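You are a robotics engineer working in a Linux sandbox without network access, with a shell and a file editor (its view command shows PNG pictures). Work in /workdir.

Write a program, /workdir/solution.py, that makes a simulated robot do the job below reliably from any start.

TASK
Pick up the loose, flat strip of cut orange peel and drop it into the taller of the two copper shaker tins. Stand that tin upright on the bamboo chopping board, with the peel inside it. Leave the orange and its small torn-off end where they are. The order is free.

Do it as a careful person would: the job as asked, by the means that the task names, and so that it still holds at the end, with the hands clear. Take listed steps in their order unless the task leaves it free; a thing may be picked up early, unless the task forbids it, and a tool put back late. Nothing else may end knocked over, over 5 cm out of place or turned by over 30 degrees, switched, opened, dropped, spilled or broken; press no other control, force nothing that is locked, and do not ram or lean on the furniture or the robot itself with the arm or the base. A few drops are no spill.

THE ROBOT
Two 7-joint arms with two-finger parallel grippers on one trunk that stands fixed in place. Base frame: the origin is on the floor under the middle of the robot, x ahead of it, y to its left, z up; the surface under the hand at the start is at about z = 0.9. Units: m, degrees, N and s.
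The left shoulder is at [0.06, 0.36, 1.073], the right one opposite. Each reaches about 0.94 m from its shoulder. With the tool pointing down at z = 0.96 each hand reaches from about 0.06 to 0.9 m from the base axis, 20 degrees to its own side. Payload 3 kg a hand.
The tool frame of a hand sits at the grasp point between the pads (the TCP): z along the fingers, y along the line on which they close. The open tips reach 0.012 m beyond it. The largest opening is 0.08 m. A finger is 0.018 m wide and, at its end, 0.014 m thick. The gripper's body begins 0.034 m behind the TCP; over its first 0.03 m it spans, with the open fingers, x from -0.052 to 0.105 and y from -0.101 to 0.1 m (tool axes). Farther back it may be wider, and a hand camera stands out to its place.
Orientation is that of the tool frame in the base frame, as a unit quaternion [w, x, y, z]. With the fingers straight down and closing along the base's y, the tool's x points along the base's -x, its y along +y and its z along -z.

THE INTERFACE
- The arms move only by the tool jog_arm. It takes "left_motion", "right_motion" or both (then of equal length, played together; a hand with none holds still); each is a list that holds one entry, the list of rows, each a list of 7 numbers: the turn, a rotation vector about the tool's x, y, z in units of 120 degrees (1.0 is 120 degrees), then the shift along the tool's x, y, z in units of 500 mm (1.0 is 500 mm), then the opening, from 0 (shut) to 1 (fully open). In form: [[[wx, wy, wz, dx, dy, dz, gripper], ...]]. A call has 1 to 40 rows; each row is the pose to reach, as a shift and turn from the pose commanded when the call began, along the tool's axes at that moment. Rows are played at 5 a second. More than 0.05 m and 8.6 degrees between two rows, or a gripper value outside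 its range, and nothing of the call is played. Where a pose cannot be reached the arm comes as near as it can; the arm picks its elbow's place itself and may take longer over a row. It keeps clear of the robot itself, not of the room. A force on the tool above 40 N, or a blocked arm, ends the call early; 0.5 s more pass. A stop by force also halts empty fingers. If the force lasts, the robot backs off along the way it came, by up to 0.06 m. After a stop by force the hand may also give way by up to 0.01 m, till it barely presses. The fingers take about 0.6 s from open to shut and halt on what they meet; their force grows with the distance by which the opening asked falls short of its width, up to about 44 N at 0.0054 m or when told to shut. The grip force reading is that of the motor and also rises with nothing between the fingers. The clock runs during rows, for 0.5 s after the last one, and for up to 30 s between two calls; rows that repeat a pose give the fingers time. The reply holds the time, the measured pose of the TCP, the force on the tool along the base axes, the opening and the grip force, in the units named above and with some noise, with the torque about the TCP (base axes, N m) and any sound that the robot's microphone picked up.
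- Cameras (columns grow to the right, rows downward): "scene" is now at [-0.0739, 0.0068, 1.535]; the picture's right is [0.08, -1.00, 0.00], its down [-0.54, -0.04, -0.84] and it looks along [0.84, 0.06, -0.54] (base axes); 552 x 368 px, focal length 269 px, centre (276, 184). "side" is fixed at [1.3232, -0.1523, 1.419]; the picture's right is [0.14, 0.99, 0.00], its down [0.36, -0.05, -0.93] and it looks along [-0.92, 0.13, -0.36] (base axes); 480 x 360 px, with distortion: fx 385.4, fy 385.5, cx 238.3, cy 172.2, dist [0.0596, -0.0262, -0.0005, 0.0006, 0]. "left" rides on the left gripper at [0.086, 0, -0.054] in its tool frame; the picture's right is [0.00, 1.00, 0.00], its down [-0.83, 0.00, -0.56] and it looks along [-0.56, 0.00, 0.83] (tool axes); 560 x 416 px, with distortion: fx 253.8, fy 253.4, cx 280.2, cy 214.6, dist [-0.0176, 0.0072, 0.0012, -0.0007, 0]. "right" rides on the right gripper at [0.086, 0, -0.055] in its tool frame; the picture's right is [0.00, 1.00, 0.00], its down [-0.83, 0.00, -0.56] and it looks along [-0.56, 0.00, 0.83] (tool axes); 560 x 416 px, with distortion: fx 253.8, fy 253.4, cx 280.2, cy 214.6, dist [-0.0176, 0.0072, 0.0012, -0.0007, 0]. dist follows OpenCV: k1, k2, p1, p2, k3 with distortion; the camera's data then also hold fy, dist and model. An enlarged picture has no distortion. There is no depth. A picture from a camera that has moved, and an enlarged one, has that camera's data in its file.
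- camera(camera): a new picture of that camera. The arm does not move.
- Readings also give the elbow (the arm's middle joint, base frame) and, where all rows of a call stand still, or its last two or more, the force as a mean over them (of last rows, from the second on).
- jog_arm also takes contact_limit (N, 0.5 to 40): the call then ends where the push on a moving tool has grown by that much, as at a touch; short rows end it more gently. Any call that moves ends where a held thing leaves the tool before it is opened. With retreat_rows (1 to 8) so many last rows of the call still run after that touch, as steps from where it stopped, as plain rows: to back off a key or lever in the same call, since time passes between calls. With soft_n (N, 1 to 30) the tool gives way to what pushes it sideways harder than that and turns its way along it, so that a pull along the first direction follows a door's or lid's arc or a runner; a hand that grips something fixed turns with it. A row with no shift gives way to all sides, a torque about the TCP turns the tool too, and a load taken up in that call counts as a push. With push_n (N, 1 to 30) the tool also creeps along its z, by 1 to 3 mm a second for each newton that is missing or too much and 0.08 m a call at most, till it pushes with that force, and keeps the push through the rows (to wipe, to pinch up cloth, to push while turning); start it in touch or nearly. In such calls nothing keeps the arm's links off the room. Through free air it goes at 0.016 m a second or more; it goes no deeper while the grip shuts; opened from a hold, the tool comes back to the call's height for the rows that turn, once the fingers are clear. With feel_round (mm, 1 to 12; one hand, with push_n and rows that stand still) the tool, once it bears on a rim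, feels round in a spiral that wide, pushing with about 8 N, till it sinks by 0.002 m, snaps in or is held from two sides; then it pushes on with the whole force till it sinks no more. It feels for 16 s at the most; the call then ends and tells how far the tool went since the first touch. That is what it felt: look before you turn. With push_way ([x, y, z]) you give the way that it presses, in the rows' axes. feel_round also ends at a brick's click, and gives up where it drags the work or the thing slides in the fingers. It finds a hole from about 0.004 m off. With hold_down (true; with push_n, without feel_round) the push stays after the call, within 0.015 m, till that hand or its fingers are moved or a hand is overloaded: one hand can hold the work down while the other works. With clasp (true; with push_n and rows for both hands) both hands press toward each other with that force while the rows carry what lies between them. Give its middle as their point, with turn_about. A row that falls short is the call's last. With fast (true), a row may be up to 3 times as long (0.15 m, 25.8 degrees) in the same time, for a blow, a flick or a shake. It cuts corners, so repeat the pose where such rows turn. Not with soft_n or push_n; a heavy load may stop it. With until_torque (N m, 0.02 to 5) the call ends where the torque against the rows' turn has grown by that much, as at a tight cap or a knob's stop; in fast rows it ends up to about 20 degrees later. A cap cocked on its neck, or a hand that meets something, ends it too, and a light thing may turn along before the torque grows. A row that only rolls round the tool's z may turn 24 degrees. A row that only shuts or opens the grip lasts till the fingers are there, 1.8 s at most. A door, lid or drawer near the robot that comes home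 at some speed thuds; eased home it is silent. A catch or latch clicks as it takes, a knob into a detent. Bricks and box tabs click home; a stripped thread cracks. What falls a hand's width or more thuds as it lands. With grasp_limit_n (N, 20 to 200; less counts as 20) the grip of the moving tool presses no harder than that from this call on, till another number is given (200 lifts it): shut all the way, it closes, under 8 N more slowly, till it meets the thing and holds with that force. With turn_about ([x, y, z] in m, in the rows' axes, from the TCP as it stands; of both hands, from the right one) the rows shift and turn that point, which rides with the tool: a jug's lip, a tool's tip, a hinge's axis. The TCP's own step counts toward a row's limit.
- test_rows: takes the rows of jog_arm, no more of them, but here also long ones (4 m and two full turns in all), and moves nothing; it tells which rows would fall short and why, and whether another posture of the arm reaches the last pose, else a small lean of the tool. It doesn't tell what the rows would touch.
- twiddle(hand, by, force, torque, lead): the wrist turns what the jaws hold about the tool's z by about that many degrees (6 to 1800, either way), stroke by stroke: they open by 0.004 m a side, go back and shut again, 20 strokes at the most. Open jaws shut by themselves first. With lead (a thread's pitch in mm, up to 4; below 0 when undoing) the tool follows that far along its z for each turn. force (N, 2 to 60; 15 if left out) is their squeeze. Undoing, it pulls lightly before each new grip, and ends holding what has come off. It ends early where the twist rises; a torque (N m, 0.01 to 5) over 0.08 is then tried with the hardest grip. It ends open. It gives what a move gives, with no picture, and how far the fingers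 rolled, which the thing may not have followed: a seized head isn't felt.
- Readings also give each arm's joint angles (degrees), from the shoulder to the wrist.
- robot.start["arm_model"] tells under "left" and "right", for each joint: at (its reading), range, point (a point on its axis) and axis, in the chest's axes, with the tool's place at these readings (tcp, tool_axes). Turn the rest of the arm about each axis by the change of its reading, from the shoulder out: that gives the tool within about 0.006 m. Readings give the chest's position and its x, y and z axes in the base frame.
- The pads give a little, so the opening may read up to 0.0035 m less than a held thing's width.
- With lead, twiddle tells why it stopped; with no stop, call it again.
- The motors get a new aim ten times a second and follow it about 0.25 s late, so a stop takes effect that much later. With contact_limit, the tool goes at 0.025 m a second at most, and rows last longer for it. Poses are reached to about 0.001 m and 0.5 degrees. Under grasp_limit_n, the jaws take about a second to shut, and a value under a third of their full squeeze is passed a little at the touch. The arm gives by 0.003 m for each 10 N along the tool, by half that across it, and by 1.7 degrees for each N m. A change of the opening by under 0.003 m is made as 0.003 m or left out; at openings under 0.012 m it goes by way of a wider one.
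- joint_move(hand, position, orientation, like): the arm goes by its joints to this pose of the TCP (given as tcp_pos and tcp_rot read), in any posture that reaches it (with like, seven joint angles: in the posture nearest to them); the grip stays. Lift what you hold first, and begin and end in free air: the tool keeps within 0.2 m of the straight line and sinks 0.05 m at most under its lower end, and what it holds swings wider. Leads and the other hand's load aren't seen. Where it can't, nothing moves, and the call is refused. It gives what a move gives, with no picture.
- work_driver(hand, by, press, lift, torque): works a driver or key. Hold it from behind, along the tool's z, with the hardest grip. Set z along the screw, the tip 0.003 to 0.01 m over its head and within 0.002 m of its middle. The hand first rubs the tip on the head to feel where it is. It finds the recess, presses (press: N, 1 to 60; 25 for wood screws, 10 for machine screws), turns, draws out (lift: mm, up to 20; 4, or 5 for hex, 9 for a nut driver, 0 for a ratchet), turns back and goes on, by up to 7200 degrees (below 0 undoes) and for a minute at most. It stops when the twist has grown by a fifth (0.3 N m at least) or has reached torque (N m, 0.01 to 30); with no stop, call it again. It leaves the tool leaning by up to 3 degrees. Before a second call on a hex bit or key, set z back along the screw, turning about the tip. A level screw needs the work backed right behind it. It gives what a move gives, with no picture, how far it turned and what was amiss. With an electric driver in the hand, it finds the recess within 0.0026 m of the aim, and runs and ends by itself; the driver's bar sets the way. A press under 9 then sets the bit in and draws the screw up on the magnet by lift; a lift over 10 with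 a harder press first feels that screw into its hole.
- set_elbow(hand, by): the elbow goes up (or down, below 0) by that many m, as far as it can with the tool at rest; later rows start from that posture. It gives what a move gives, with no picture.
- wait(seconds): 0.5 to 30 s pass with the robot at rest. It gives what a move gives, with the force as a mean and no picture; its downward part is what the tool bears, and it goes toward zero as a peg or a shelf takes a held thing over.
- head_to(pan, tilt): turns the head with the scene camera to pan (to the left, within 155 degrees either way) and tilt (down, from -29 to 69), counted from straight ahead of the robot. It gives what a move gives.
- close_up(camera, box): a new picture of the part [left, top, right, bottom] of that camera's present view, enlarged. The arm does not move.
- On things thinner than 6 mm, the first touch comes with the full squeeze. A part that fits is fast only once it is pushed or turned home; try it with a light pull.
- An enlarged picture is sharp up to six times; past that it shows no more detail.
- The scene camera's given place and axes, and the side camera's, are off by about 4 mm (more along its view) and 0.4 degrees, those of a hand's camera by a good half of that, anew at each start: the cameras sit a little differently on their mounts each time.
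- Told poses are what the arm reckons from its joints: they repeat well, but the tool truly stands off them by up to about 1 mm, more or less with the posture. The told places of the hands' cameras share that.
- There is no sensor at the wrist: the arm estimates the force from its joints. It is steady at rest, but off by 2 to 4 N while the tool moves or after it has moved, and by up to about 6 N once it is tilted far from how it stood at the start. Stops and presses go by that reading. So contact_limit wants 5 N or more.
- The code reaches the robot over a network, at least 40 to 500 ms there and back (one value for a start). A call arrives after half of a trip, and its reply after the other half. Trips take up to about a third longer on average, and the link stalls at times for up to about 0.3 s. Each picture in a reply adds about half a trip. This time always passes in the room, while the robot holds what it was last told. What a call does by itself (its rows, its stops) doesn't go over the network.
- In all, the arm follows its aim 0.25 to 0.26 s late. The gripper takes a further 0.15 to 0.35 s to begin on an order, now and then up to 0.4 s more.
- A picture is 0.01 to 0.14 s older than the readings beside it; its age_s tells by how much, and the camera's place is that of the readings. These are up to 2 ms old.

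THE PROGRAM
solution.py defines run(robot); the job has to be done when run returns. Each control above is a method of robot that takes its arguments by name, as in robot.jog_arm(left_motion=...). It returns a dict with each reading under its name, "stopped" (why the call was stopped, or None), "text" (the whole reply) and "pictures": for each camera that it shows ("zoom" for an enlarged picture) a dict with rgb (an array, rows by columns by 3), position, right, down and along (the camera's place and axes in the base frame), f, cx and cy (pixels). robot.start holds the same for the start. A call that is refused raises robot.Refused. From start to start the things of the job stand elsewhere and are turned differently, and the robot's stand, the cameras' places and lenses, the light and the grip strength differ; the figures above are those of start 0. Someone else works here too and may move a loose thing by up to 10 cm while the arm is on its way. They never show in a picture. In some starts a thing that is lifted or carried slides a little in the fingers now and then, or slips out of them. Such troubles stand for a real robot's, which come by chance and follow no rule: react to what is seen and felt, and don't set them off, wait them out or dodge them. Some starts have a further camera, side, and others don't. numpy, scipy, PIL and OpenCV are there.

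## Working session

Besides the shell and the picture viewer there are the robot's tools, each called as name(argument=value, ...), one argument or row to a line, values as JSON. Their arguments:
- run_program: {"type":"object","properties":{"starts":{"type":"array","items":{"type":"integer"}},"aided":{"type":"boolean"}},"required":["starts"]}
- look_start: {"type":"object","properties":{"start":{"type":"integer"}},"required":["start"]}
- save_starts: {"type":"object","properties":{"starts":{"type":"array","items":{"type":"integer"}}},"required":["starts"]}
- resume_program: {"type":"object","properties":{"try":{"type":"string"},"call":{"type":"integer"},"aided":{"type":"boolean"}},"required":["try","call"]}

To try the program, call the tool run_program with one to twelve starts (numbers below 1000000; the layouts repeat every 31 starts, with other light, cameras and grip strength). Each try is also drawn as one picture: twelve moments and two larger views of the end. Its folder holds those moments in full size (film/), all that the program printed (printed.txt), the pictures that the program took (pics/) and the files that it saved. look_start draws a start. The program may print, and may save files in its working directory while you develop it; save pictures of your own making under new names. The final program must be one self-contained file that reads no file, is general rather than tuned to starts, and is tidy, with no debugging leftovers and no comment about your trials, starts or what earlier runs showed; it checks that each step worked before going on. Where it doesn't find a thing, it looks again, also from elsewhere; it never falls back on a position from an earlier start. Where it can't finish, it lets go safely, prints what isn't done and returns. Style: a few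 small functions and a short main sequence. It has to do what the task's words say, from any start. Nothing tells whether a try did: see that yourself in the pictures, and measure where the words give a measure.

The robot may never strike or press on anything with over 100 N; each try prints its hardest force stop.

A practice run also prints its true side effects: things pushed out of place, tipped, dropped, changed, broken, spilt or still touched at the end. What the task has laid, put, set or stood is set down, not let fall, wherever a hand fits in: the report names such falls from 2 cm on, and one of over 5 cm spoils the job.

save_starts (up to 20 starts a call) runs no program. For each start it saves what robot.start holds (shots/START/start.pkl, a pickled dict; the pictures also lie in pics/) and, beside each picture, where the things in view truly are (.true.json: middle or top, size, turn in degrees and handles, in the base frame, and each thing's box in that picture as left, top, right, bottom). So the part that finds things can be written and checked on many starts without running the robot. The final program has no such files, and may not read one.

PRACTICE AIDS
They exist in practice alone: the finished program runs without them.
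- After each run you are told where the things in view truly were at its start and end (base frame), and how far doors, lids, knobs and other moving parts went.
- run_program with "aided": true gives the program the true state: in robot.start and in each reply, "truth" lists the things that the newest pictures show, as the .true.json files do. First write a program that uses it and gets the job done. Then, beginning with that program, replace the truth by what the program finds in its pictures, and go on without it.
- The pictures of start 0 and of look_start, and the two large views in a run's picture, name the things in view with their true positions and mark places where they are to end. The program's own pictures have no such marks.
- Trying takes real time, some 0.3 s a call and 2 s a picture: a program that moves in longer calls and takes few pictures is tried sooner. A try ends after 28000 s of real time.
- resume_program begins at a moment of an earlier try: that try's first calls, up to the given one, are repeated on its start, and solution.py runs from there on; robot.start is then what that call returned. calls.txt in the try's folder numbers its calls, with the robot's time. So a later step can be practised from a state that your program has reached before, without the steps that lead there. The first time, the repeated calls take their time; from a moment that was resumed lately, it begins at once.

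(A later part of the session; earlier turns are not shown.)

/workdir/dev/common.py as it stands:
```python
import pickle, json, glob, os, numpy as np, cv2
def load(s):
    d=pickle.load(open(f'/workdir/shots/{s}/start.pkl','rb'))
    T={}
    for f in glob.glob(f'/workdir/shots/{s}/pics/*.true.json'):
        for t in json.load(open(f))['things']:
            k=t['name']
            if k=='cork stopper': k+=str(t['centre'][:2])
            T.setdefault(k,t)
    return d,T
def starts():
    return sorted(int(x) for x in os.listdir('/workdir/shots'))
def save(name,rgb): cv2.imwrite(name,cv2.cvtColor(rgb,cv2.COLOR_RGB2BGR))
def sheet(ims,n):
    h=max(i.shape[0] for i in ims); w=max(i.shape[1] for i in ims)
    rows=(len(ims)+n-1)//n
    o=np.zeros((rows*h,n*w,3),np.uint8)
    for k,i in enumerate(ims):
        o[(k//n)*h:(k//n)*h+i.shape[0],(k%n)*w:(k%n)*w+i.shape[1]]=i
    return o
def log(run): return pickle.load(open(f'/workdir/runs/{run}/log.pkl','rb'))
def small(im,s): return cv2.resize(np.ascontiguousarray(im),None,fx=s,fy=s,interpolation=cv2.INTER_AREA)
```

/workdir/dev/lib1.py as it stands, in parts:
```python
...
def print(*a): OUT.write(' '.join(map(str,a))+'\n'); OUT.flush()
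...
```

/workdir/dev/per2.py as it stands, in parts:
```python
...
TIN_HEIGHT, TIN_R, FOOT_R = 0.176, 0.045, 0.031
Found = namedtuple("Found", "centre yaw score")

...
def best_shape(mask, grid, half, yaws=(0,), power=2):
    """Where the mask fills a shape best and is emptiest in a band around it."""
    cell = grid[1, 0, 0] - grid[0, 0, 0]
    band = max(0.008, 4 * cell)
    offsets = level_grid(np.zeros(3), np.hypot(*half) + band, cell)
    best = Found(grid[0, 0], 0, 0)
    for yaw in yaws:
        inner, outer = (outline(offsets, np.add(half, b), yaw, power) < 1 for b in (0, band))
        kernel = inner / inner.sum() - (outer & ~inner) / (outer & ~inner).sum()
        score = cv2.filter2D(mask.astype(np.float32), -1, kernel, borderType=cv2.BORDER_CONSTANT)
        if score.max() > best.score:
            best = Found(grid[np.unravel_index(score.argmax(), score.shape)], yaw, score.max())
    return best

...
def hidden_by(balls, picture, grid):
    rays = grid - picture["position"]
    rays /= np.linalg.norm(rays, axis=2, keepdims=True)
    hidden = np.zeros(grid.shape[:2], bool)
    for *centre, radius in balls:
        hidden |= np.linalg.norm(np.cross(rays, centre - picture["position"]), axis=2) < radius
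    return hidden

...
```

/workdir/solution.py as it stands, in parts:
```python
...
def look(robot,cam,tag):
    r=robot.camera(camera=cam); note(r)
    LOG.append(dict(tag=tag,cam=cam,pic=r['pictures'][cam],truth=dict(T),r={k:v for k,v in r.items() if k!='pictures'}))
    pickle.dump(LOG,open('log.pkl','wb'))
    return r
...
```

View /workdir/dev/s.png

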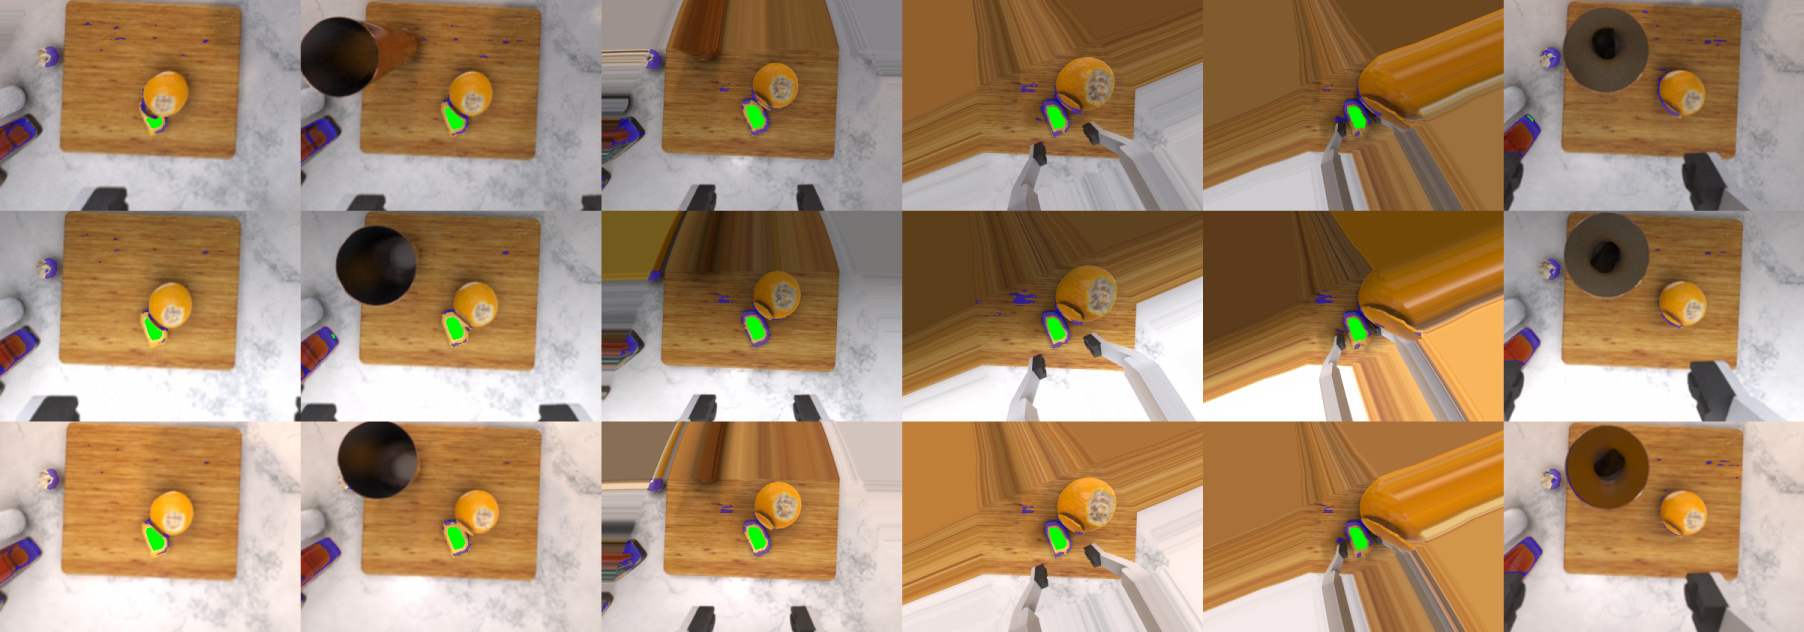

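```bash
cd /workdir/dev; cat > t6.py <<'E'
from common import *
from scipy.spatial.transform import Rotation as Rot
d,T=load(0); print(T['half-lifted orange peel'])
def aim(yaw=0,lean=0,roll=0): return Rot.from_euler('ZYX',[yaw,lean+180,-roll],degrees=True)
B=np.array([[[-.01,-.042,-.02],[.01,.042,.012]],[[-.012,-.054,-.037],[.012,.054,-.02]],[[-.024,-.102,-.1],[.024,.102,-.034]],[[-.054,-.02,-.1],[.112,.02,-.05]],[[-.06,-.06,-.3],[.06,.06,-.1]]])
def clear(p,R,balls):
    balls=np.array(balls); q=R.inv().apply(balls[:,:3]-p)[:,None]
    return (np.linalg.norm(np.maximum(np.maximum(B[:,0]-q,q-B[:,1]),0),axis=2)-balls[:,3:]).min(0)
c=np.array([.700,.149,.933]); o=[(.641,.187,.955,.039)]
F=np.array(T['half-lifted orange peel'].get('corners'))
fl=[(*(a*(1-t)+b*t),.003) for a in F for b in F for t in (0,.25,.5)]
for yaw in (10,16,20,26):
  for lean in (20,30):
    for sh in (.005,.01):
      u=np.array([np.cos(np.radians(26)),np.sin(np.radians(26)),0])
      print(yaw,lean,sh,np.round(clear(c+sh*u,aim(yaw,lean),o)*1000),np.round(clear(c+sh*u,aim(yaw,lean),fl)*1000))
from lib1 import aim as a0
print(np.allclose(a0(20,15,5),aim(20,15,5).as_matrix()))
E
python3 t6.py; rm -f out.txt
```

```text
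{'name': 'half-lifted orange peel', 'centre': [0.668, 0.163, 0.968], 'size': [0.032, 0.028, 0.046], 'yaw': 90.0, 'tilt': 0, 'foot_top_z': [0.945, 0.991], 'box': [332, 241, 352, 263]}Traceback (most recent call last):
  File "/workdir/dev/t6.py", line 11, in <module>
    fl=[(*(a*(1-t)+b*t),.003) for a in F for b in F for t in (0,.25,.5)]
                                       ^
TypeError: iteration over a 0-d array
```

```bash
cd /workdir/dev; sed -i "s/^F=.*/F=np.array([[.661,.149,.983],[.681,.177,.983],[.674,.160,.989],[.664,.166,.95]])/" t6.py; python3 t6.py; rm -f out.txt
```

```text
{'name': 'half-lifted orange peel', 'centre': [0.668, 0.163, 0.968], 'size': [0.032, 0.028, 0.046], 'yaw': 90.0, 'tilt': 0, 'foot_top_z': [0.945, 0.991], 'box': [332, 241, 352, 263]}
10 20 0.005 [12. 13. 10. 16. 60.] [25. 20.  8.  4. 54.]
10 20 0.01 [16. 18. 14. 17. 61.] [29. 24. 12.  6. 56.]
10 30 0.005 [11. 17. 17. 26. 70.] [28. 26. 14. 13. 63.]
10 30 0.01 [15. 22. 22. 27. 73.] [32. 30. 18. 15. 65.]
16 20 0.005 [ 8.  8.  5. 18. 58.] [22. 17.  5.  4. 54.]
16 20 0.01 [12. 13. 10. 19. 60.] [27. 21.  9.  5. 55.]
16 30 0.005 [ 7. 12. 12. 26. 68.] [26. 23. 11. 12. 61.]
16 30 0.01 [11. 17. 17. 28. 70.] [30. 28. 16. 14. 64.]
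20 20 0.005 [ 5.  4.  2. 19. 57.] [20. 15.  3.  3. 53.]
20 20 0.01 [ 9.  9.  6. 20. 58.] [25. 20.  7.  5. 55.]
20 30 0.005 [ 5.  8.  9. 26. 66.] [24. 21.  9. 11. 60.]
20 30 0.01 [ 9. 13. 13. 28. 68.] [28. 26. 14. 14. 63.]
26 20 0.005 [ 2. -2. -4. 20. 54.] [18. 13. -1.  3. 52.]
26 20 0.01 [ 6.  3.  1. 21. 56.] [22. 17.  4.  4. 54.]
26 30 0.005 [ 2.  2.  3. 26. 63.] [21. 19.  6. 10. 59.]
26 30 0.01 [ 6.  7.  8. 28. 65.] [25. 23. 11. 13. 61.]
True
```

```bash
cd /workdir/dev; cat > main.py <<'E'
"""Stand the tall shaker tin on the chopping board and drop the loose orange peel into it.

The right hand carries the tin by its rim and the left hand fetches the peel. Every round
begins with a fresh look, so a step that did not work is simply done again.
"""
from collections import namedtuple
from itertools import product

import cv2
import numpy as np
from numpy.linalg import norm
from scipy import ndimage
from scipy.spatial.transform import Rotation

UP = np.array([0.0, 0.0, 1.0])
COUNTER_Z, BOARD_Z = 0.90, 0.918
BOARD_HALF = np.array([0.155, 0.179])
TIN_HEIGHT, RIM_RADIUS, FOOT_RADIUS, WALL_LEAN = 0.176, 0.045, 0.031, 5
ORANGE_RADIUS = 0.039
PITH_SIZE, PEEL_SIZE = (0.027, 0.049), (0.038, 0.068)
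OVER_RIM_Z = BOARD_Z + TIN_HEIGHT + 0.045
FULL_OPENING, PEEL_OPENING = 0.08, 0.056
LOOKOUTS = {"left": np.array([0.54, 0.27, 1.28]), "right": np.array([0.52, -0.30, 1.33])}
ROUNDS = 12
# Opposite corners, in the tool frame, of the fingers, knuckles, body, camera and wrist.
GRIPPER = np.array([[[-0.010, -0.042, -0.020], [0.010, 0.042, 0.012]],
                    [[-0.012, -0.054, -0.037], [0.012, 0.054, -0.020]],
                    [[-0.024, -0.102, -0.100], [0.024, 0.102, -0.034]],
                    [[-0.054, -0.020, -0.100], [0.112, 0.020, -0.050]],
                    [[-0.060, -0.060, -0.300], [0.060, 0.060, -0.100]]])

Found = namedtuple("Found", "centre yaw score")
NOTHING = Found(np.zeros(3), 0, 0)


class Unfinished(Exception):
    """The job cannot go on."""


# ---------------------------------------------------------------- geometry

def heading(yaw):
    return np.array([np.cos(np.radians(yaw)), np.sin(np.radians(yaw)), 0.0])


def at_height(point, z):
    return np.array([point[0], point[1], z])


def aim(yaw=0, lean=0, roll=0):
    """Fingers down, turned about the vertical, with the wrist leaning outward or sideways."""
    return Rotation.from_euler("ZYX", [yaw, 180 + lean, -roll], degrees=True)


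def level_grid(centre, span, cell):
    xs, ys = (np.arange(-round(s / cell), round(s / cell) + 1) * cell for s in np.broadcast_to(span, 2))
    return centre + np.stack(np.meshgrid(xs, ys, [0.0], indexing="ij"), -1)[:, :, 0]


def within(offsets, half, yaw, power):
    """Which offsets lie in an oval (power 2) or an oblong (high power) of these half sizes."""
    return sum((np.abs(offsets @ heading(yaw + 90 * k)) / half[k]) ** power for k in range(2)) < 1


def over_board(board, points, margin):
    return within(points - board.centre, BOARD_HALF - margin, board.yaw, 20)


def tin_balls(rim):
    """The room that the tin takes up, as balls (x, y, z, radius)."""
    return [(*(rim - depth * UP), RIM_RADIUS + 0.003 - 0.08 * depth) for depth in np.linspace(0.01, 0.165, 9)]


# ---------------------------------------------------------------- seeing

def project(picture, points):
    """Pixel columns and rows of points in the base frame."""
    rays = points - picture["position"]
    depth = np.maximum(rays @ picture["along"], 1e-3)
    x, y = (np.clip(rays @ picture[axis] / depth, -2, 2) for axis in ("right", "down"))
    k1, k2, p1, p2, _ = picture.get("dist", np.zeros(5))
    r2 = x * x + y * y
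    gain = 1 + k1 * r2 + k2 * r2 * r2
    u = x * gain + 2 * p1 * x * y + p2 * (r2 + 2 * x * x)
    v = y * gain + 2 * p2 * x * y + p1 * (r2 + 2 * y * y)
    return picture["cx"] + picture["f"] * u - 0.5, picture["cy"] + picture.get("fy", picture["f"]) * v - 0.5


def plan_view(picture, grid):
    """The picture laid flat on a level grid, and which of its cells are in view."""
    u, v = (np.float32(a) for a in project(picture, grid))
    rgb = np.float32(picture["rgb"])
    seen = (u >= 0) & (u <= rgb.shape[1] - 1) & (v >= 0) & (v <= rgb.shape[0] - 1)
    return cv2.remap(rgb, u, v, cv2.INTER_LINEAR, borderMode=cv2.BORDER_REPLICATE), seen


def along_sight(picture, points, z):
    """Where the lines of sight through these points reach the height z."""
    rays = points - picture["position"]
    return points + rays * (z - points[..., 2:]) / rays[..., 2:]


def tints(view):
    """Red, and green and blue as parts of red."""
    red, green, blue = np.moveaxis(cv2.GaussianBlur(view, (0, 0), 0.7) + 3, 2, 0)
    return red, green / red, blue / red


def correlate(image, kernel):
    return cv2.filter2D(np.float32(image), -1, kernel, borderType=cv2.BORDER_CONSTANT)


def best_of(candidates):
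    return max([NOTHING, *candidates], key=lambda found: found.score)


def peak(scores, grid, yaw=0):
    return Found(grid[np.unravel_index(scores.argmax(), scores.shape)], yaw, scores.max())


def rim_votes(picture, grid, cell):
    """For each cell, how well the picture's edges follow a circle of the rim's size around it."""
    view, seen = plan_view(picture, grid)
    tone = cv2.GaussianBlur(np.log(view + 15), (0, 0), 0.8)
    edge = ((np.gradient(tone, axis=0) + 1j * np.gradient(tone, axis=1)) ** 2).mean(2) * seen
    strength = np.sqrt(np.abs(edge))
    edge /= (strength + 1e-6) * (0.5 * strength + cv2.GaussianBlur(strength, (0, 0), 2.5) + 0.015)
    offset = level_grid(np.zeros(3), RIM_RADIUS + 3 * cell, cell) @ [1, 1j, 0]
    ring = np.exp(-((np.abs(offset) - RIM_RADIUS) / cell) ** 2)
    kernel = ring / ring.sum() * np.exp(2j * np.angle(offset))
    return np.maximum(correlate(edge.real, kernel.real) + correlate(edge.imag, kernel.imag), 0)


def find_rim(pictures, centre, span, cell, rises=(0,)):
    """The level circle near centre on which the best two of the pictures agree."""
    def at(rise):
        grid = level_grid(centre + rise * UP, span, cell)
        votes = np.sort([rim_votes(picture, grid, cell) for picture in pictures], axis=0)[-2:]
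        return peak(np.sqrt(votes[0] * votes[-1]), grid)
    return best_of(map(at, rises))


def fit_shape(mask, grid, half, yaw, power):
    """Where the mask fills a shape best and is emptiest in a band around it."""
    cell = grid[1, 0, 0] - grid[0, 0, 0]
    offsets = level_grid(np.zeros(3), norm(half) + 5 * cell, cell)
    inner = within(offsets, half, yaw, power)
    band = within(offsets, np.add(half, 5 * cell), yaw, power) & ~inner
    return peak(correlate(mask, inner / inner.sum() - band / band.sum()), grid, yaw)


def find_board(picture):
    grid = level_grid(np.array([0.65, 0.1, BOARD_Z]), (0.3, 0.5), 0.004)
    view, seen = plan_view(picture, grid)
    _, green, blue = tints(view)
    bamboo = seen & (blue < 0.6) & (green > 0.5) & (green < 0.9)
    return best_of(fit_shape(bamboo, grid, BOARD_HALF, yaw, 20) for yaw in range(-90, 90, 2))


def skin_and_pith(picture, board, balls):
    """Cells on and beside the board that are more orange than it, or pale with warm colour all round."""
    grid = level_grid(board.centre + 0.006 * UP, (0.25, 0.27), 0.0015)
    view, seen = plan_view(picture, grid)
    rays = grid - picture["position"]
    for *centre, radius in balls:
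        seen &= norm(np.cross(rays, np.subtract(centre, picture["position"])), axis=2) > radius * norm(rays, axis=2)
    red, green, blue = (tint / np.median(tint[seen & over_board(board, grid, 0)]) for tint in tints(view))
    warm = seen & (blue < 1.7) & (green > 0.8)
    pith = ndimage.binary_fill_holes(warm) & ~warm & seen & (red > 0.7)
    return warm & (blue < 0.75) & (red > 0.7), pith, grid


def find_orange(picture, board, balls):
    skin, pith, grid = skin_and_pith(picture, board, balls)
    fruit = ndimage.binary_closing(skin | pith, iterations=3)
    return fit_shape(fruit, along_sight(picture, grid, BOARD_Z + ORANGE_RADIUS), [ORANGE_RADIUS] * 2, 0, 2)


def strips(mask, grid, size):
    """The mask's patches, with their long axes, scored by likeness to an oval of this size."""
    cell = grid[1, 0, 0] - grid[0, 0, 0]
    labels, count = ndimage.label(ndimage.binary_opening(mask, iterations=3))
    for label in range(1, count + 1):
        points = grid[labels == label]
        spread, axes = np.linalg.eigh(np.cov(points[:, :2].T))
        extent = 4 * np.sqrt(spread)
        solidity = len(points) * cell ** 2 / (np.pi / 4 * extent.prod())
        likeness = np.minimum(extent / size, size / extent).prod()
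        yield Found(points.mean(0), np.degrees(np.arctan2(axes[1, 1], axes[0, 1])), solidity * likeness)


def find_peel(picture, board, balls):
    """The strip, pith or skin up; its centre is given on the surface that it lies on."""
    skin, pith, grid = skin_and_pith(picture, board, balls)
    peel = best_of([*strips(pith, grid, PITH_SIZE), *strips(skin, grid, PEEL_SIZE)])
    surface = BOARD_Z if over_board(board, peel.centre, 0) else COUNTER_Z
    return peel._replace(centre=at_height(along_sight(picture, peel.centre, surface + 0.006), surface))


# ---------------------------------------------------------------- moving

class Hand:
    """One arm with its latest readings, moved to poses in the base frame."""

    def __init__(self, robot, side):
        self.robot, self.side, self.asked = robot, side, FULL_OPENING
        self.read(robot.start)

    def read(self, reply):
        self.position = np.array(reply[f"{self.side}_tcp_pos"])
        self.turn = Rotation.from_quat(np.roll(reply[f"{self.side}_tcp_rot"], -1))
        self.opening = reply[f"{self.side}_opening"]
        self.squeeze = reply[f"{self.side}_grip_force"]

    def motion(self, position, turn, step):
        """A straight move that starts and ends softly, as the argument of a call."""
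        shift = self.turn.inv().apply(position - self.position)
        twist = (self.turn.inv() * turn).as_rotvec(degrees=True)
        count = int(np.clip(np.ceil(1.5 * max(norm(shift) / step, norm(twist) / 8)), 3, 40))
        parts = [3 * t ** 2 - 2 * t ** 3 for t in np.arange(1, count + 1) / count]
        rows = [np.r_[twist * s / 120, shift * s / 0.5, self.asked / FULL_OPENING].tolist() for s in parts]
        return {f"{self.side}_motion": [rows]}

    def move(self, position, turn=None, opening=None, step=0.045, **limits):
        """True if the tool got there."""
        self.asked = self.asked if opening is None else opening
        turn = self.turn if turn is None else turn
        self.read(self.robot.jog_arm(**self.motion(position, turn, step), **limits))
        return norm(self.position - position) < 0.004

    def jaws(self, opening, rise=0.0):
        self.move(self.position + rise * UP, opening=opening)

    def reaches(self, position, turn):
        return f"{self.side} hand would fall short" not in self.robot.test_rows(**self.motion(position, turn, 0.045))

    def look(self):
        return self.robot.camera(camera=self.side)["pictures"][self.side]

    def withdraw(self, shift=(0, 0, 0)):
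        if self.position[2] < OVER_RIM_Z - 0.01:
            self.move(at_height(self.position, OVER_RIM_Z))
        self.move(LOOKOUTS[self.side] + shift, aim(lean=12), FULL_OPENING)


# ---------------------------------------------------------------- looking round

def survey(robot, left, right):
    """The board and the middle of the tall tin's rim. The short tin's rim is below the heights searched."""
    for shift in ([0, 0, 0], [-0.03, -0.12, 0], [0.02, 0.08, 0.03]):
        left.withdraw(shift)
        right.withdraw(shift)
        pictures = [left.look(), right.look(), robot.camera(camera="scene")["pictures"]["scene"]]
        board = best_of(map(find_board, pictures))
        middle = np.array([0.6, -0.05, COUNTER_Z + TIN_HEIGHT])
        rim = find_rim(pictures, middle, (0.28, 0.6), 0.003, np.arange(-0.012, 0.031, 0.006))
        if board.score > 0.7 and rim.score > 0.4:
            surface = BOARD_Z if over_board(board, rim.centre, 0) else COUNTER_Z
            return board, at_height(rim.centre, surface + TIN_HEIGHT)
    raise Unfinished("the tall tin was not found upright" if board.score > 0.7 else "the board was not found")


def look_for_fruit(hand, board, rim, viewpoints):
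    """The orange's middle and the peel, from the first viewpoint that shows both."""
    for viewpoint in viewpoints:
        hand.move(viewpoint, aim(lean=10), FULL_OPENING)
        picture = hand.look()
        orange = find_orange(picture, board, tin_balls(rim))
        peel = find_peel(picture, board, tin_balls(rim) + [(*orange.centre, ORANGE_RADIUS + 0.003)])
        if orange.score > 0.5 and peel.score > 0.6:
            break
    return orange, peel


def board_viewpoints(board):
    return board.centre + [[0, -0.02, 0.3], [-0.03, 0.14, 0.3], [0.07, -0.04, 0.23], [-0.08, -0.15, 0.3]]


def peel_is_inside(hand, rim):
    """Look straight down into the tin: the peel is a dark patch on its bright floor."""
    hand.move(rim + [0.062, 0, 0.09], aim(lean=20), FULL_OPENING)
    picture = hand.look()
    near = find_rim([picture], rim, 0.07, 0.001)
    grid = level_grid(at_height(near.centre, BOARD_Z + 0.01), 0.05, 0.001)
    tone = plan_view(picture, grid)[0].mean(2)
    radius = norm(grid - grid.mean((0, 1)), axis=2)
    dark = tone[radius < FOOT_RADIUS] < 0.5 * np.median(tone[(radius > 0.04) & (radius < 0.05)])
    print("inside", near.score, dark.mean())
    return near.score > 0.4 and dark.mean() > 0.3


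# ---------------------------------------------------------------- the tin

def free_spot(board, rim, things):
    """A place well inside the board's edges, far from the things on it and near the tin."""
    spots = level_grid(board.centre, 0.2, 0.005).reshape(-1, 3)
    spots = spots[over_board(board, spots, FOOT_RADIUS + 0.045)]
    room = np.min([norm((spots - thing.centre)[:, :2], axis=1) for thing in things], axis=0)
    return spots[np.argmax(room - 0.3 * norm(spots - rim, axis=1))]


def holds_tin(hand):
    return hand.opening > 0.002


def grip_tin(hand, rim):
    """Pinch the tin's wall below the rim, after two close looks. The rim's middle, or None if it failed."""
    wall = np.array([0, 0.0015 - RIM_RADIUS, 0])
    hand.move(rim + wall + 0.14 * UP, aim(), 0.04)
    pictures = [hand.look()]
    near = find_rim(pictures, rim, 0.07, 0.001)
    if near.score < 0.4 or not hand.move(near.centre + wall + 0.03 * UP, aim(roll=WALL_LEAN), contact_limit=8):
        return None
    pictures.append(hand.look())
    near = find_rim(pictures, near.centre, 0.07, 0.001, np.arange(-0.01, 0.011, 0.002))
    if near.score < 0.5 or not hand.move(near.centre + wall - 0.02 * UP, contact_limit=8):
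        return None
    hand.jaws(0)
    return near.centre if holds_tin(hand) else None


def carry_tin(hand, rim, spot):
    """Lift the tin, draw it back from what stands behind it, take it across and lower it till it stands."""
    grip = hand.position - rim
    height = COUNTER_Z + TIN_HEIGHT + 0.05
    for x, y in (rim[:2], (min(rim[0], spot[0]), rim[1]), spot[:2]):
        if not (hand.move(grip + [x, y, height], step=0.02) and holds_tin(hand)):
            break
    if holds_tin(hand):
        hand.move(at_height(hand.position, height + grip[2] - 0.06), step=0.004, contact_limit=5)


def stand_tin_on_board(left, right, board, rim):
    orange, peel = look_for_fruit(left, board, rim, board_viewpoints(board))
    spot = free_spot(board, rim, [orange, peel] if peel.score > 0.6 else [orange])
    left.withdraw([0, 0.08, 0])
    gripped = grip_tin(right, rim)
    if gripped is not None:
        carry_tin(right, gripped, spot)
    right.jaws(0.03)
    right.move(right.position + right.turn.apply([0, 0, -0.06]))
    right.withdraw()


# ---------------------------------------------------------------- the peel

def clearance(position, turn, balls):
    """The least gap between the gripper and the balls on a straight way down to this pose."""
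    balls = np.array(balls)
    offsets = balls[:, :3] - position - np.arange(0, 0.2, 0.015)[:, None, None] * UP
    centres = (offsets @ turn.as_matrix())[:, :, None]
    gaps = norm(centres - np.clip(centres, GRIPPER[:, 0], GRIPPER[:, 1]), axis=3)
    return (gaps - balls[:, 3:]).min()


def plan_grasp(hand, peel, balls):
    """A pose in reach with the jaws across the strip, as plain as the things around it allow."""
    plans = []
    for flip, skew, lean, shift in product((0, 180), (-12, 0, 12), (-25, 0, 15, 20, 25, 30), (-0.01, 0, 0.01)):
        yaw = (peel.yaw + flip + skew + 180) % 360 - 180
        pose = peel.centre + shift * heading(peel.yaw) + 0.014 * UP, aim(yaw, lean)
        gap = clearance(*pose, balls)
        if abs(yaw) < 120 and gap > 0:
            plans.append((1e-4 * (abs(lean) + 2 * abs(skew) + abs(yaw) / 3) + 0.2 * abs(shift) - min(gap, 0.015), pose))
    for _, pose in sorted(plans, key=lambda plan: plan[0])[:30]:
        if hand.reaches(*pose):
            return pose
    raise Unfinished("the peel lies where the hand cannot get at it")


def holds_peel(hand):
    return hand.asked < PEEL_SIZE[0] and hand.squeeze > 0.35


def carry_peel(hand, position, turn, **limits):
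    """A soft strip's shifting can end a move early, so go on as long as it is still felt."""
    for _ in range(3):
        if hand.move(position, turn, step=0.03, **limits) or not holds_peel(hand):
            break
    return holds_peel(hand) and norm(hand.position - position) < 0.01


def pick_peel(hand, board, peel, balls):
    """Touch the surface on both sides of the strip and close till it bows. Its offset in the tool frame."""
    position, turn = plan_grasp(hand, peel, balls)
    hand.move(at_height(position, OVER_RIM_Z), turn, PEEL_OPENING)
    hand.move(position + 0.1 * UP, turn)
    hand.move(position + 0.025 * UP, turn, contact_limit=8)
    again = find_peel(hand.look(), board, balls)
    if again.score > 0.5 and norm(again.centre - peel.centre) < 0.008:
        hand.move(position + again.centre - peel.centre - 0.008 * UP, turn, step=0.003, contact_limit=5)
        hand.jaws(0.036, rise=0.001)
        hand.jaws(0.018, rise=0.005)
    return turn.inv().apply(peel.centre - position)


def drop_peel(hand, rim, offset):
    """Bring the strip over the tin's mouth, see that the tin is there, and open inside it."""
    for _ in range(3):
        over = rim - aim().apply(offset) * [1, 1, 0]
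        if not carry_peel(hand, at_height(over, OVER_RIM_Z), aim()):
            return
        near = find_rim([hand.look()], rim, 0.16, 0.0015)
        if near.score > 0.35 and norm(near.centre - rim) < 0.008:
            if carry_peel(hand, over + near.centre - rim, aim(), contact_limit=8):
                hand.jaws(0.045)
            return
        if near.score > 0.35:
            rim = near.centre


def put_peel_in_tin(hand, board, rim):
    orange, peel = look_for_fruit(hand, board, rim, board_viewpoints(board))
    if peel.score < 0.6:
        raise Unfinished("the peel was not found")
    orange, peel = look_for_fruit(hand, board, rim, [at_height(peel.centre + [0.02, 0, 0], OVER_RIM_Z)])
    if orange.score < 0.5 or peel.score < 0.6:
        return
    offset = pick_peel(hand, board, peel, tin_balls(rim) + [(*orange.centre, ORANGE_RADIUS + 0.003)])
    source = hand.position, hand.turn
    if carry_peel(hand, hand.position + 0.08 * UP, hand.turn) and carry_peel(hand, at_height(hand.position, OVER_RIM_Z) - [0.02, 0, 0], aim()):
        drop_peel(hand, rim, offset)
    if holds_peel(hand):
        hand.move(at_height(hand.position, OVER_RIM_Z))
        hand.move(at_height(source[0], OVER_RIM_Z), source[1])
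        hand.move(*source, contact_limit=5)
        hand.jaws(PEEL_OPENING)


# ---------------------------------------------------------------- the job

def run(robot):
    left, right = Hand(robot, "left"), Hand(robot, "right")
    undone = "the tin is not on the board and the peel is not in it"
    try:
        robot.head_to(pan=-10, tilt=42)
        for _ in range(ROUNDS):
            board, rim = survey(robot, left, right)
            if not over_board(board, rim, FOOT_RADIUS + 0.01):
                stand_tin_on_board(left, right, board, rim)
            elif not peel_is_inside(left, rim):
                undone = "the peel is not in the tin"
                put_peel_in_tin(left, board, rim)
            else:
                print("Done: the tall tin stands on the board with the peel inside it.")
                break
        else:
            raise Unfinished("the tries are used up")
    except (Unfinished, robot.Refused) as reason:
        print(f"Not done: {undone} ({reason}).")
    left.withdraw()
    right.withdraw()
E
cat > wrap.py <<'E'


# ======== development wrapper
import pickle, sys, builtins, time
_OUT=open('out.txt','w'); _LOG=[]; _T={}
def _w(*a): _OUT.write(' '.join(map(str,a))+'\n'); _OUT.flush()
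def print(*a):
    _w('PRINT',*a)
    if str(a[0]).startswith(('Done','Not done')): builtins.print(*a)
def _stack():
    f=sys._getframe(2); n=[]
    while f:
        if f.f_code.co_name not in ('move','jaws','look','call','reaches','run','_run','<module>','wrapped') and f.f_code.co_filename==_w.__code__.co_filename: n.append(f.f_code.co_name)
        f=f.f_back
    return '<'.join(n[:2])
class _Proxy:
    def __init__(s,robot): s._r=robot; s.start=robot.start; s.Refused=robot.Refused; s.n=0
    def __getattr__(s,name):
        def call(**kw):
            r=getattr(s._r,name)(**kw); tag=_stack(); s.n+=1
            for t in r.get('truth',[]) or []:
                old=_T.get(t['name'])
                if old and 'centre' in t and 'cork' not in t['name'] and norm(np.subtract(old['centre'],t['centre']))>0.002: _w('      TRUTH',t['name'],old['centre'],'->',t['centre'],t.get('tilt',''))
                _T[t['name']]=t
            if name in('camera','close_up'):
                cam=list(r['pictures'])[0]
                _LOG.append(dict(tag=tag,cam=cam,pic=r['pictures'][cam],truth=dict(_T),n=s.n)); _w(s.n,'picture',len(_LOG)-1,cam,tag)
            elif name=='jog_arm':
                h=[k for k in kw if k.endswith('_motion')][0][:-7]
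                _w(s.n,tag,h,'t',r['time_s'],r[h+'_tcp_pos'],'F',r[h+'_contact_force'],'o',r[h+'_opening'],r[h+'_grip_force'],(r['stopped'] or '')[:60],*[l for l in r['text'].split('\n') if 'heard' in l])
            else: _w(s.n,name,tag,[k for k in r if 'short' in k])
            return r
        return call
def _spy(name):
    f=globals()[name]
    def wrapped(*a,**k):
        r=f(*a,**k)
        if isinstance(r,Found): _w('   ',name,np.round(r.centre,4),round(r.yaw),round(float(r.score),2))
        elif name=='plan_grasp': _w('   ',name,np.round(r[0],4),np.round((r[1]*aim().inv()).as_euler('ZYX',degrees=True)),round(clearance(*r,a[2]),4))
        else: _w('   ',name,r)
        return r
    globals()[name]=wrapped
for _n in ['find_rim','find_board','find_orange','find_peel','free_spot','plan_grasp']: _spy(_n)
_run=run
def run(robot):
    try: _run(_Proxy(robot))
    finally: pickle.dump(_LOG,open('log.pkl','wb'))
E
cat main.py wrap.py > ../solution.py; python3 -c "import ast;ast.parse(open('/workdir/solution.py').read())"; wc main.py
```

```text
  452  2529 20207 main.py
```

run_program(
  starts=[2],
  aided=true,
)

```text
start 2: the program ran to its end; ended at 89 s after 58 calls; force stops 0; side effects: none; picture: runs/013_start2/film.png
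truly, at the start (base frame, m): orange peel middle [0.701, 0.102, 0.923]; large copper shaker tin middle [0.526, -0.247, 0.988], turned -31.0 degrees; chopping board top [0.628, 0.093, 0.918], turned 88.0 degrees; cork stopper middle [0.75, -0.189, 1.158], turned 129.0 degrees; bitters cap middle [0.67, -0.195, 1.062], turned 112.0 degrees; cork stopper middle [0.854, -0.258, 1.158], turned 142.0 degrees; bitters bottle middle [0.67, -0.195, 0.984], turned 112.0 degrees; half-lifted orange peel middle [0.668, 0.113, 0.968], turned 90.0 degrees; part-peeled orange middle [0.641, 0.138, 0.955], turned 90.0 degrees; rye whiskey bottle middle [0.75, -0.189, 1.029], turned 129.0 degrees
truly, at the end (base frame, m): orange peel middle [0.548, 0.001, 0.937]; large copper shaker tin middle [0.546, -0.006, 1.007], turned -29.0 degrees; chopping board top [0.628, 0.093, 0.918], turned 88.0 degrees; cork stopper middle [0.75, -0.189, 1.158], turned 129.0 degrees; bitters cap middle [0.67, -0.195, 1.062], turned 112.0 degrees; part-peeled orange middle [0.641, 0.138, 0.955], turned 90.0 degrees; half-lifted orange peel middle [0.668, 0.113, 0.968], turned 90.0 degrees; cork stopper middle [0.854, -0.258, 1.158], turned 142.0 degrees; syrup pump middle [0.588, 0.6, 1.08], slid to -0.0 (shut 0.0, open 0.013); bitters bottle middle [0.67, -0.195, 0.984], turned 112.0 degrees; bamboo chopping board middle [0.628, 0.093, 0.909], turned 88.0 degrees; rye whiskey bottle middle [0.75, -0.189, 1.029], turned 129.0 degrees; gilt glass mug middle [0.687, -0.394, 0.946], turned 18.0 degrees; gilt rocks glass middle [0.535, -0.5, 0.946], turned 110.0 degrees
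truly, parts that move: syrup pump slides from 0 (shut) to 13 (open) mm: -0 at the start, -0 to -0 on the way, -0 at the end
Done: the tall tin stands on the board with the peel inside it.
```

```bash
cd /workdir; cut -c1-170 runs/013_start2/out.txt
```

```text
1 head_to  []
2 withdraw<survey left t 3.2 [0.5396, 0.2706, 1.2799] F [0.2, -2.1, 0.6] o 0.0801 0.0 
3 withdraw<survey right t 4.4 [0.5199, -0.3009, 1.3302] F [-4.0, -0.7, 1.1] o 0.0801 0.1 
4 picture 0 left survey
5 picture 1 right survey
6 picture 2 scene survey
    find_board [0.626 0.092 0.918] -2 0.94
    find_board [0.626 0.088 0.918] -2 0.9
    find_board [0.622 0.096 0.918] -4 0.88
    find_rim [ 0.528 -0.245  1.076] 0 0.73
7 look_for_fruit<stand_tin_on_board left t 8.2 [0.627, 0.0713, 1.218] F [-1.9, 0.6, -1.0] o 0.0801 0.1 
8 picture 3 left look_for_fruit<stand_tin_on_board
    find_orange [0.6382 0.135  0.957 ] 0 0.77
    find_peel [0.6993 0.0985 0.918 ] -155 0.89
    free_spot [ 0.546 -0.003  0.918]
9 withdraw<stand_tin_on_board left t 11.2 [0.5402, 0.351, 1.2786] F [0.8, -1.2, -1.6] o 0.0801 0.2 
10 grip_tin<stand_tin_on_board right t 12.7 [0.5275, -0.2878, 1.2155] F [-1.9, 0.2, 1.1] o 0.04 0.0 
11 picture 4 right grip_tin<stand_tin_on_board
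    find_rim [ 0.525 -0.246  1.076] 0 0.89
12 grip_tin<stand_tin_on_board right t 17.9 [0.5259, -0.2896, 1.1063] F [-0.3, -0.9, 1.6] o 0.04 0.1 
13 picture 5 right grip_tin<stand_tin_on_board
    find_rim [ 0.525 -0.246  1.076] 0 0.79
14 grip_tin<stand_tin_on_board right t 20.9 [0.5251, -0.2895, 1.0556] F [-1.5, 0.3, 0.8] o 0.04 0.0 
15 grip_tin<stand_tin_on_board right t 22.5 [0.5252, -0.2894, 1.056] F [-1.3, 0.7, 1.7] o 0.0037 22.4 
      TRUTH large copper shaker tin [0.525, -0.248, 0.988] -> [0.524, -0.249, 1.038] 0
16 carry_tin<stand_tin_on_board right t 24.0 [0.5242, -0.2895, 1.1061] F [-2.9, -0.8, -3.0] o 0.0037 21.8 
17 carry_tin<stand_tin_on_board right t 25.2 [0.5254, -0.2895, 1.1059] F [-1.0, -1.0, -2.6] o 0.0037 21.5 
      TRUTH large copper shaker tin [0.525, -0.249, 1.038] -> [0.547, -0.005, 1.039] 0
18 carry_tin<stand_tin_on_board right t 29.6 [0.5467, -0.0464, 1.1064] F [-1.5, -1.9, -1.4] o 0.0037 21.9 
      TRUTH large copper shaker tin [0.547, -0.005, 1.039] -> [0.547, -0.006, 1.007] 0
19 carry_tin<stand_tin_on_board right t 33.2 [0.5466, -0.0469, 1.0746] F [0.2, -1.4, -2.2] o 0.0037 22.1 stopped in row 15 (right hand): the force on the tool change
20 stand_tin_on_board right t 34.8 [0.5467, -0.0469, 1.0747] F [0.1, -1.3, -0.7] o 0.0297 0.0 
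21 stand_tin_on_board right t 36.1 [0.5463, -0.0515, 1.1343] F [0.2, 0.5, -0.6] o 0.0297 0.1 
22 withdraw<stand_tin_on_board right t 38.9 [0.52, -0.3004, 1.3303] F [-1.2, -1.3, 1.6] o 0.0799 0.0 
23 withdraw<survey left t 40.2 [0.54, 0.2702, 1.2803] F [0.3, 0.4, -0.1] o 0.0801 0.1 
24 withdraw<survey right t 41.4 [0.5202, -0.3, 1.3302] F [-1.7, -0.5, 1.1] o 0.0799 0.1 
25 picture 6 left survey
26 picture 7 right survey
27 picture 8 scene survey
    find_board [0.626 0.092 0.918] -2 0.87
    find_board [0.626 0.088 0.918] -2 0.8
    find_board [0.622 0.096 0.918] -4 0.85
    find_rim [ 0.549 -0.005  1.094] 0 0.68
28 peel_is_inside left t 46.1 [0.6101, -0.006, 1.1837] F [1.3, 0.2, 0.2] o 0.0801 0.0 
29 picture 9 left peel_is_inside
    find_rim [ 0.546 -0.009  1.094] 0 0.87
PRINT inside 0.87333524 0.0
30 look_for_fruit<put_peel_in_tin left t 47.5 [0.6268, 0.073, 1.2174] F [-0.4, -1.4, -0.6] o 0.0801 0.0 
31 picture 10 left look_for_fruit<put_peel_in_tin
    find_orange [0.6382 0.1353 0.957 ] 0 0.77
    find_peel [0.6992 0.0992 0.918 ] -156 0.92
32 look_for_fruit<put_peel_in_tin left t 49.5 [0.7183, 0.0994, 1.1405] F [-0.1, -0.4, -0.6] o 0.0801 0.1 
33 picture 11 left look_for_fruit<put_peel_in_tin
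    find_orange [0.6399 0.1352 0.957 ] 0 0.75
    find_peel [0.6996 0.0989 0.918 ] -154 0.94
34 test_rows plan_grasp<pick_peel []
    plan_grasp [0.7086 0.1032 0.932 ] [14. 15.  0.] 0.0049
35 pick_peel<put_peel_in_tin left t 51.2 [0.7092, 0.1031, 1.1384] F [0.1, 0.2, 0.4] o 0.0561 0.1 
36 pick_peel<put_peel_in_tin left t 52.7 [0.7084, 0.1031, 1.0323] F [-0.4, 1.5, 0.2] o 0.0561 0.1 
37 pick_peel<put_peel_in_tin left t 56.3 [0.7086, 0.1029, 0.9573] F [0.0, 0.5, -0.6] o 0.0561 0.1 
38 picture 12 left pick_peel<put_peel_in_tin
    find_peel [0.7004 0.0994 0.918 ] -153 0.96
39 pick_peel<put_peel_in_tin left t 59.9 [0.7094, 0.1035, 0.933] F [0.3, 0.3, 0.5] o 0.0561 0.1 stopped in row 13 (left hand): the force on the tool changed
      TRUTH orange peel [0.701, 0.102, 0.923] -> [0.701, 0.099, 0.922] 
40 pick_peel<put_peel_in_tin left t 61.7 [0.7097, 0.1031, 0.9342] F [-0.4, 0.8, 0.2] o 0.0365 0.9 
      TRUTH orange peel [0.701, 0.099, 0.922] -> [0.701, 0.098, 0.924] 
41 pick_peel<put_peel_in_tin left t 63.4 [0.7099, 0.1029, 0.9418] F [-1.3, 0.4, 3.8] o 0.0187 3.1 
      TRUTH orange peel [0.701, 0.098, 0.924] -> [0.701, 0.099, 0.96] 
42 carry_peel<put_peel_in_tin left t 64.6 [0.709, 0.1032, 0.9796] F [-0.2, 1.1, -0.3] o 0.0178 2.2 stopped in row 3 (left hand): the held thing left the tool; 
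      TRUTH orange peel [0.701, 0.099, 0.96] -> [0.701, 0.099, 1.002] 
43 carry_peel<put_peel_in_tin left t 66.0 [0.7096, 0.1032, 1.0216] F [0.1, -1.0, -0.5] o 0.0178 1.4 
      TRUTH orange peel [0.701, 0.099, 1.002] -> [0.686, 0.101, 1.118] 
44 carry_peel<put_peel_in_tin left t 67.8 [0.6895, 0.1036, 1.1393] F [-0.3, -0.4, 0.3] o 0.0178 1.8 
      TRUTH orange peel [0.686, 0.101, 1.118] -> [0.551, -0.005, 1.118] 
45 carry_peel<drop_peel left t 70.3 [0.5544, -0.0027, 1.1393] F [0.3, -1.1, -0.8] o 0.0178 1.3 
46 picture 13 left drop_peel<put_peel_in_tin
    find_rim [ 0.546  -0.0095  1.094 ] 0 0.68
      TRUTH orange peel [0.551, -0.005, 1.118] -> [0.549, -0.01, 1.073] 
47 carry_peel<drop_peel left t 73.0 [0.5521, -0.0076, 1.094] F [-0.9, -1.6, 0.1] o 0.0178 1.4 
      TRUTH orange peel [0.549, -0.01, 1.073] -> [0.548, 0.001, 0.937] 
48 drop_peel<put_peel_in_tin left t 74.6 [0.5521, -0.0076, 1.0938] F [-0.9, -1.5, 0.0] o 0.0449 0.0 
49 withdraw<survey left t 75.9 [0.5518, -0.0076, 1.1397] F [0.1, -0.9, -0.5] o 0.0449 0.1 
50 withdraw<survey left t 78.7 [0.541, 0.2702, 1.2794] F [-0.8, -0.3, -0.6] o 0.0799 0.0 
51 withdraw<survey right t 80.0 [0.5209, -0.2996, 1.3298] F [-1.4, -1.3, 1.0] o 0.0799 0.0 
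52 picture 14 left survey
53 picture 15 right survey
54 picture 16 scene survey
    find_board [0.626 0.092 0.918] -2 0.88
    find_board [0.626 0.088 0.918] -2 0.82
    find_board [0.622 0.096 0.918] -4 0.85
    find_rim [ 0.549 -0.002  1.094] 0 0.7
55 peel_is_inside left t 84.3 [0.6112, -0.0027, 1.183] F [-0.4, 1.4, -0.4] o 0.0799 0.2 
56 picture 17 left peel_is_inside
    find_rim [ 0.545 -0.009  1.094] 0 0.78
PRINT inside 0.7784251 0.7092364121373791
PRINT Done: the tall tin stands on the board with the peel inside it.
57 withdraw left t 87.3 [0.5402, 0.2712, 1.2803] F [0.4, -0.2, 0.6] o 0.0799 0.1 
58 withdraw right t 88.5 [0.5196, -0.2992, 1.3301] F [-0.6, -1.5, 1.1] o 0.0799 0.0 
```

View /workdir/runs/013_start2/film.png

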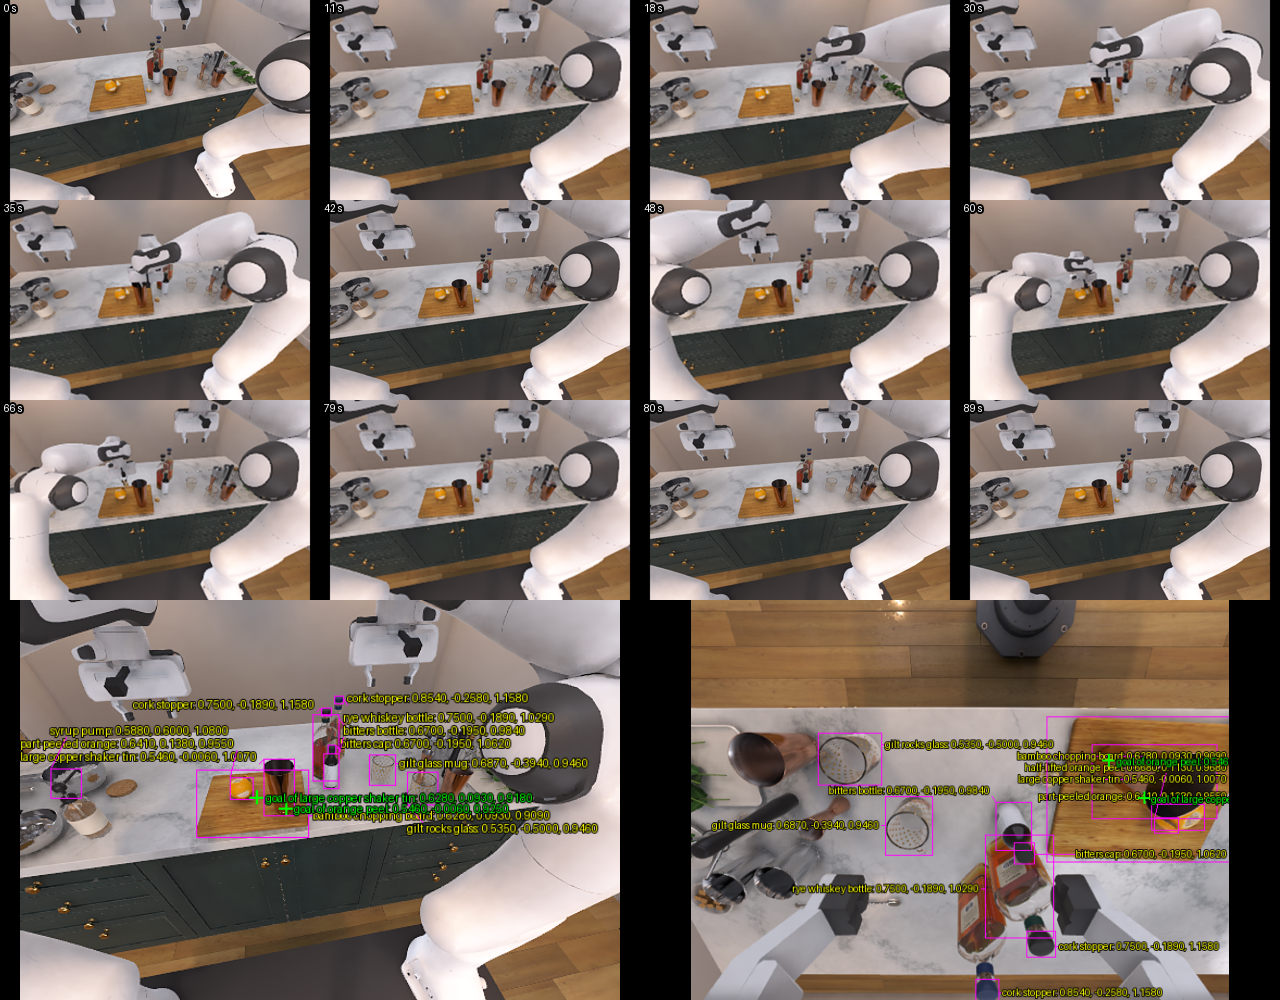

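```bash
cd /workdir/dev; python3 - <<'E'
from common import *
L=log('013_start2')
save('s.png',sheet([L[i]['pic']['rgb'] for i in (9,17,12,13,5,11)],3))
E
```

```text
(no output)
```

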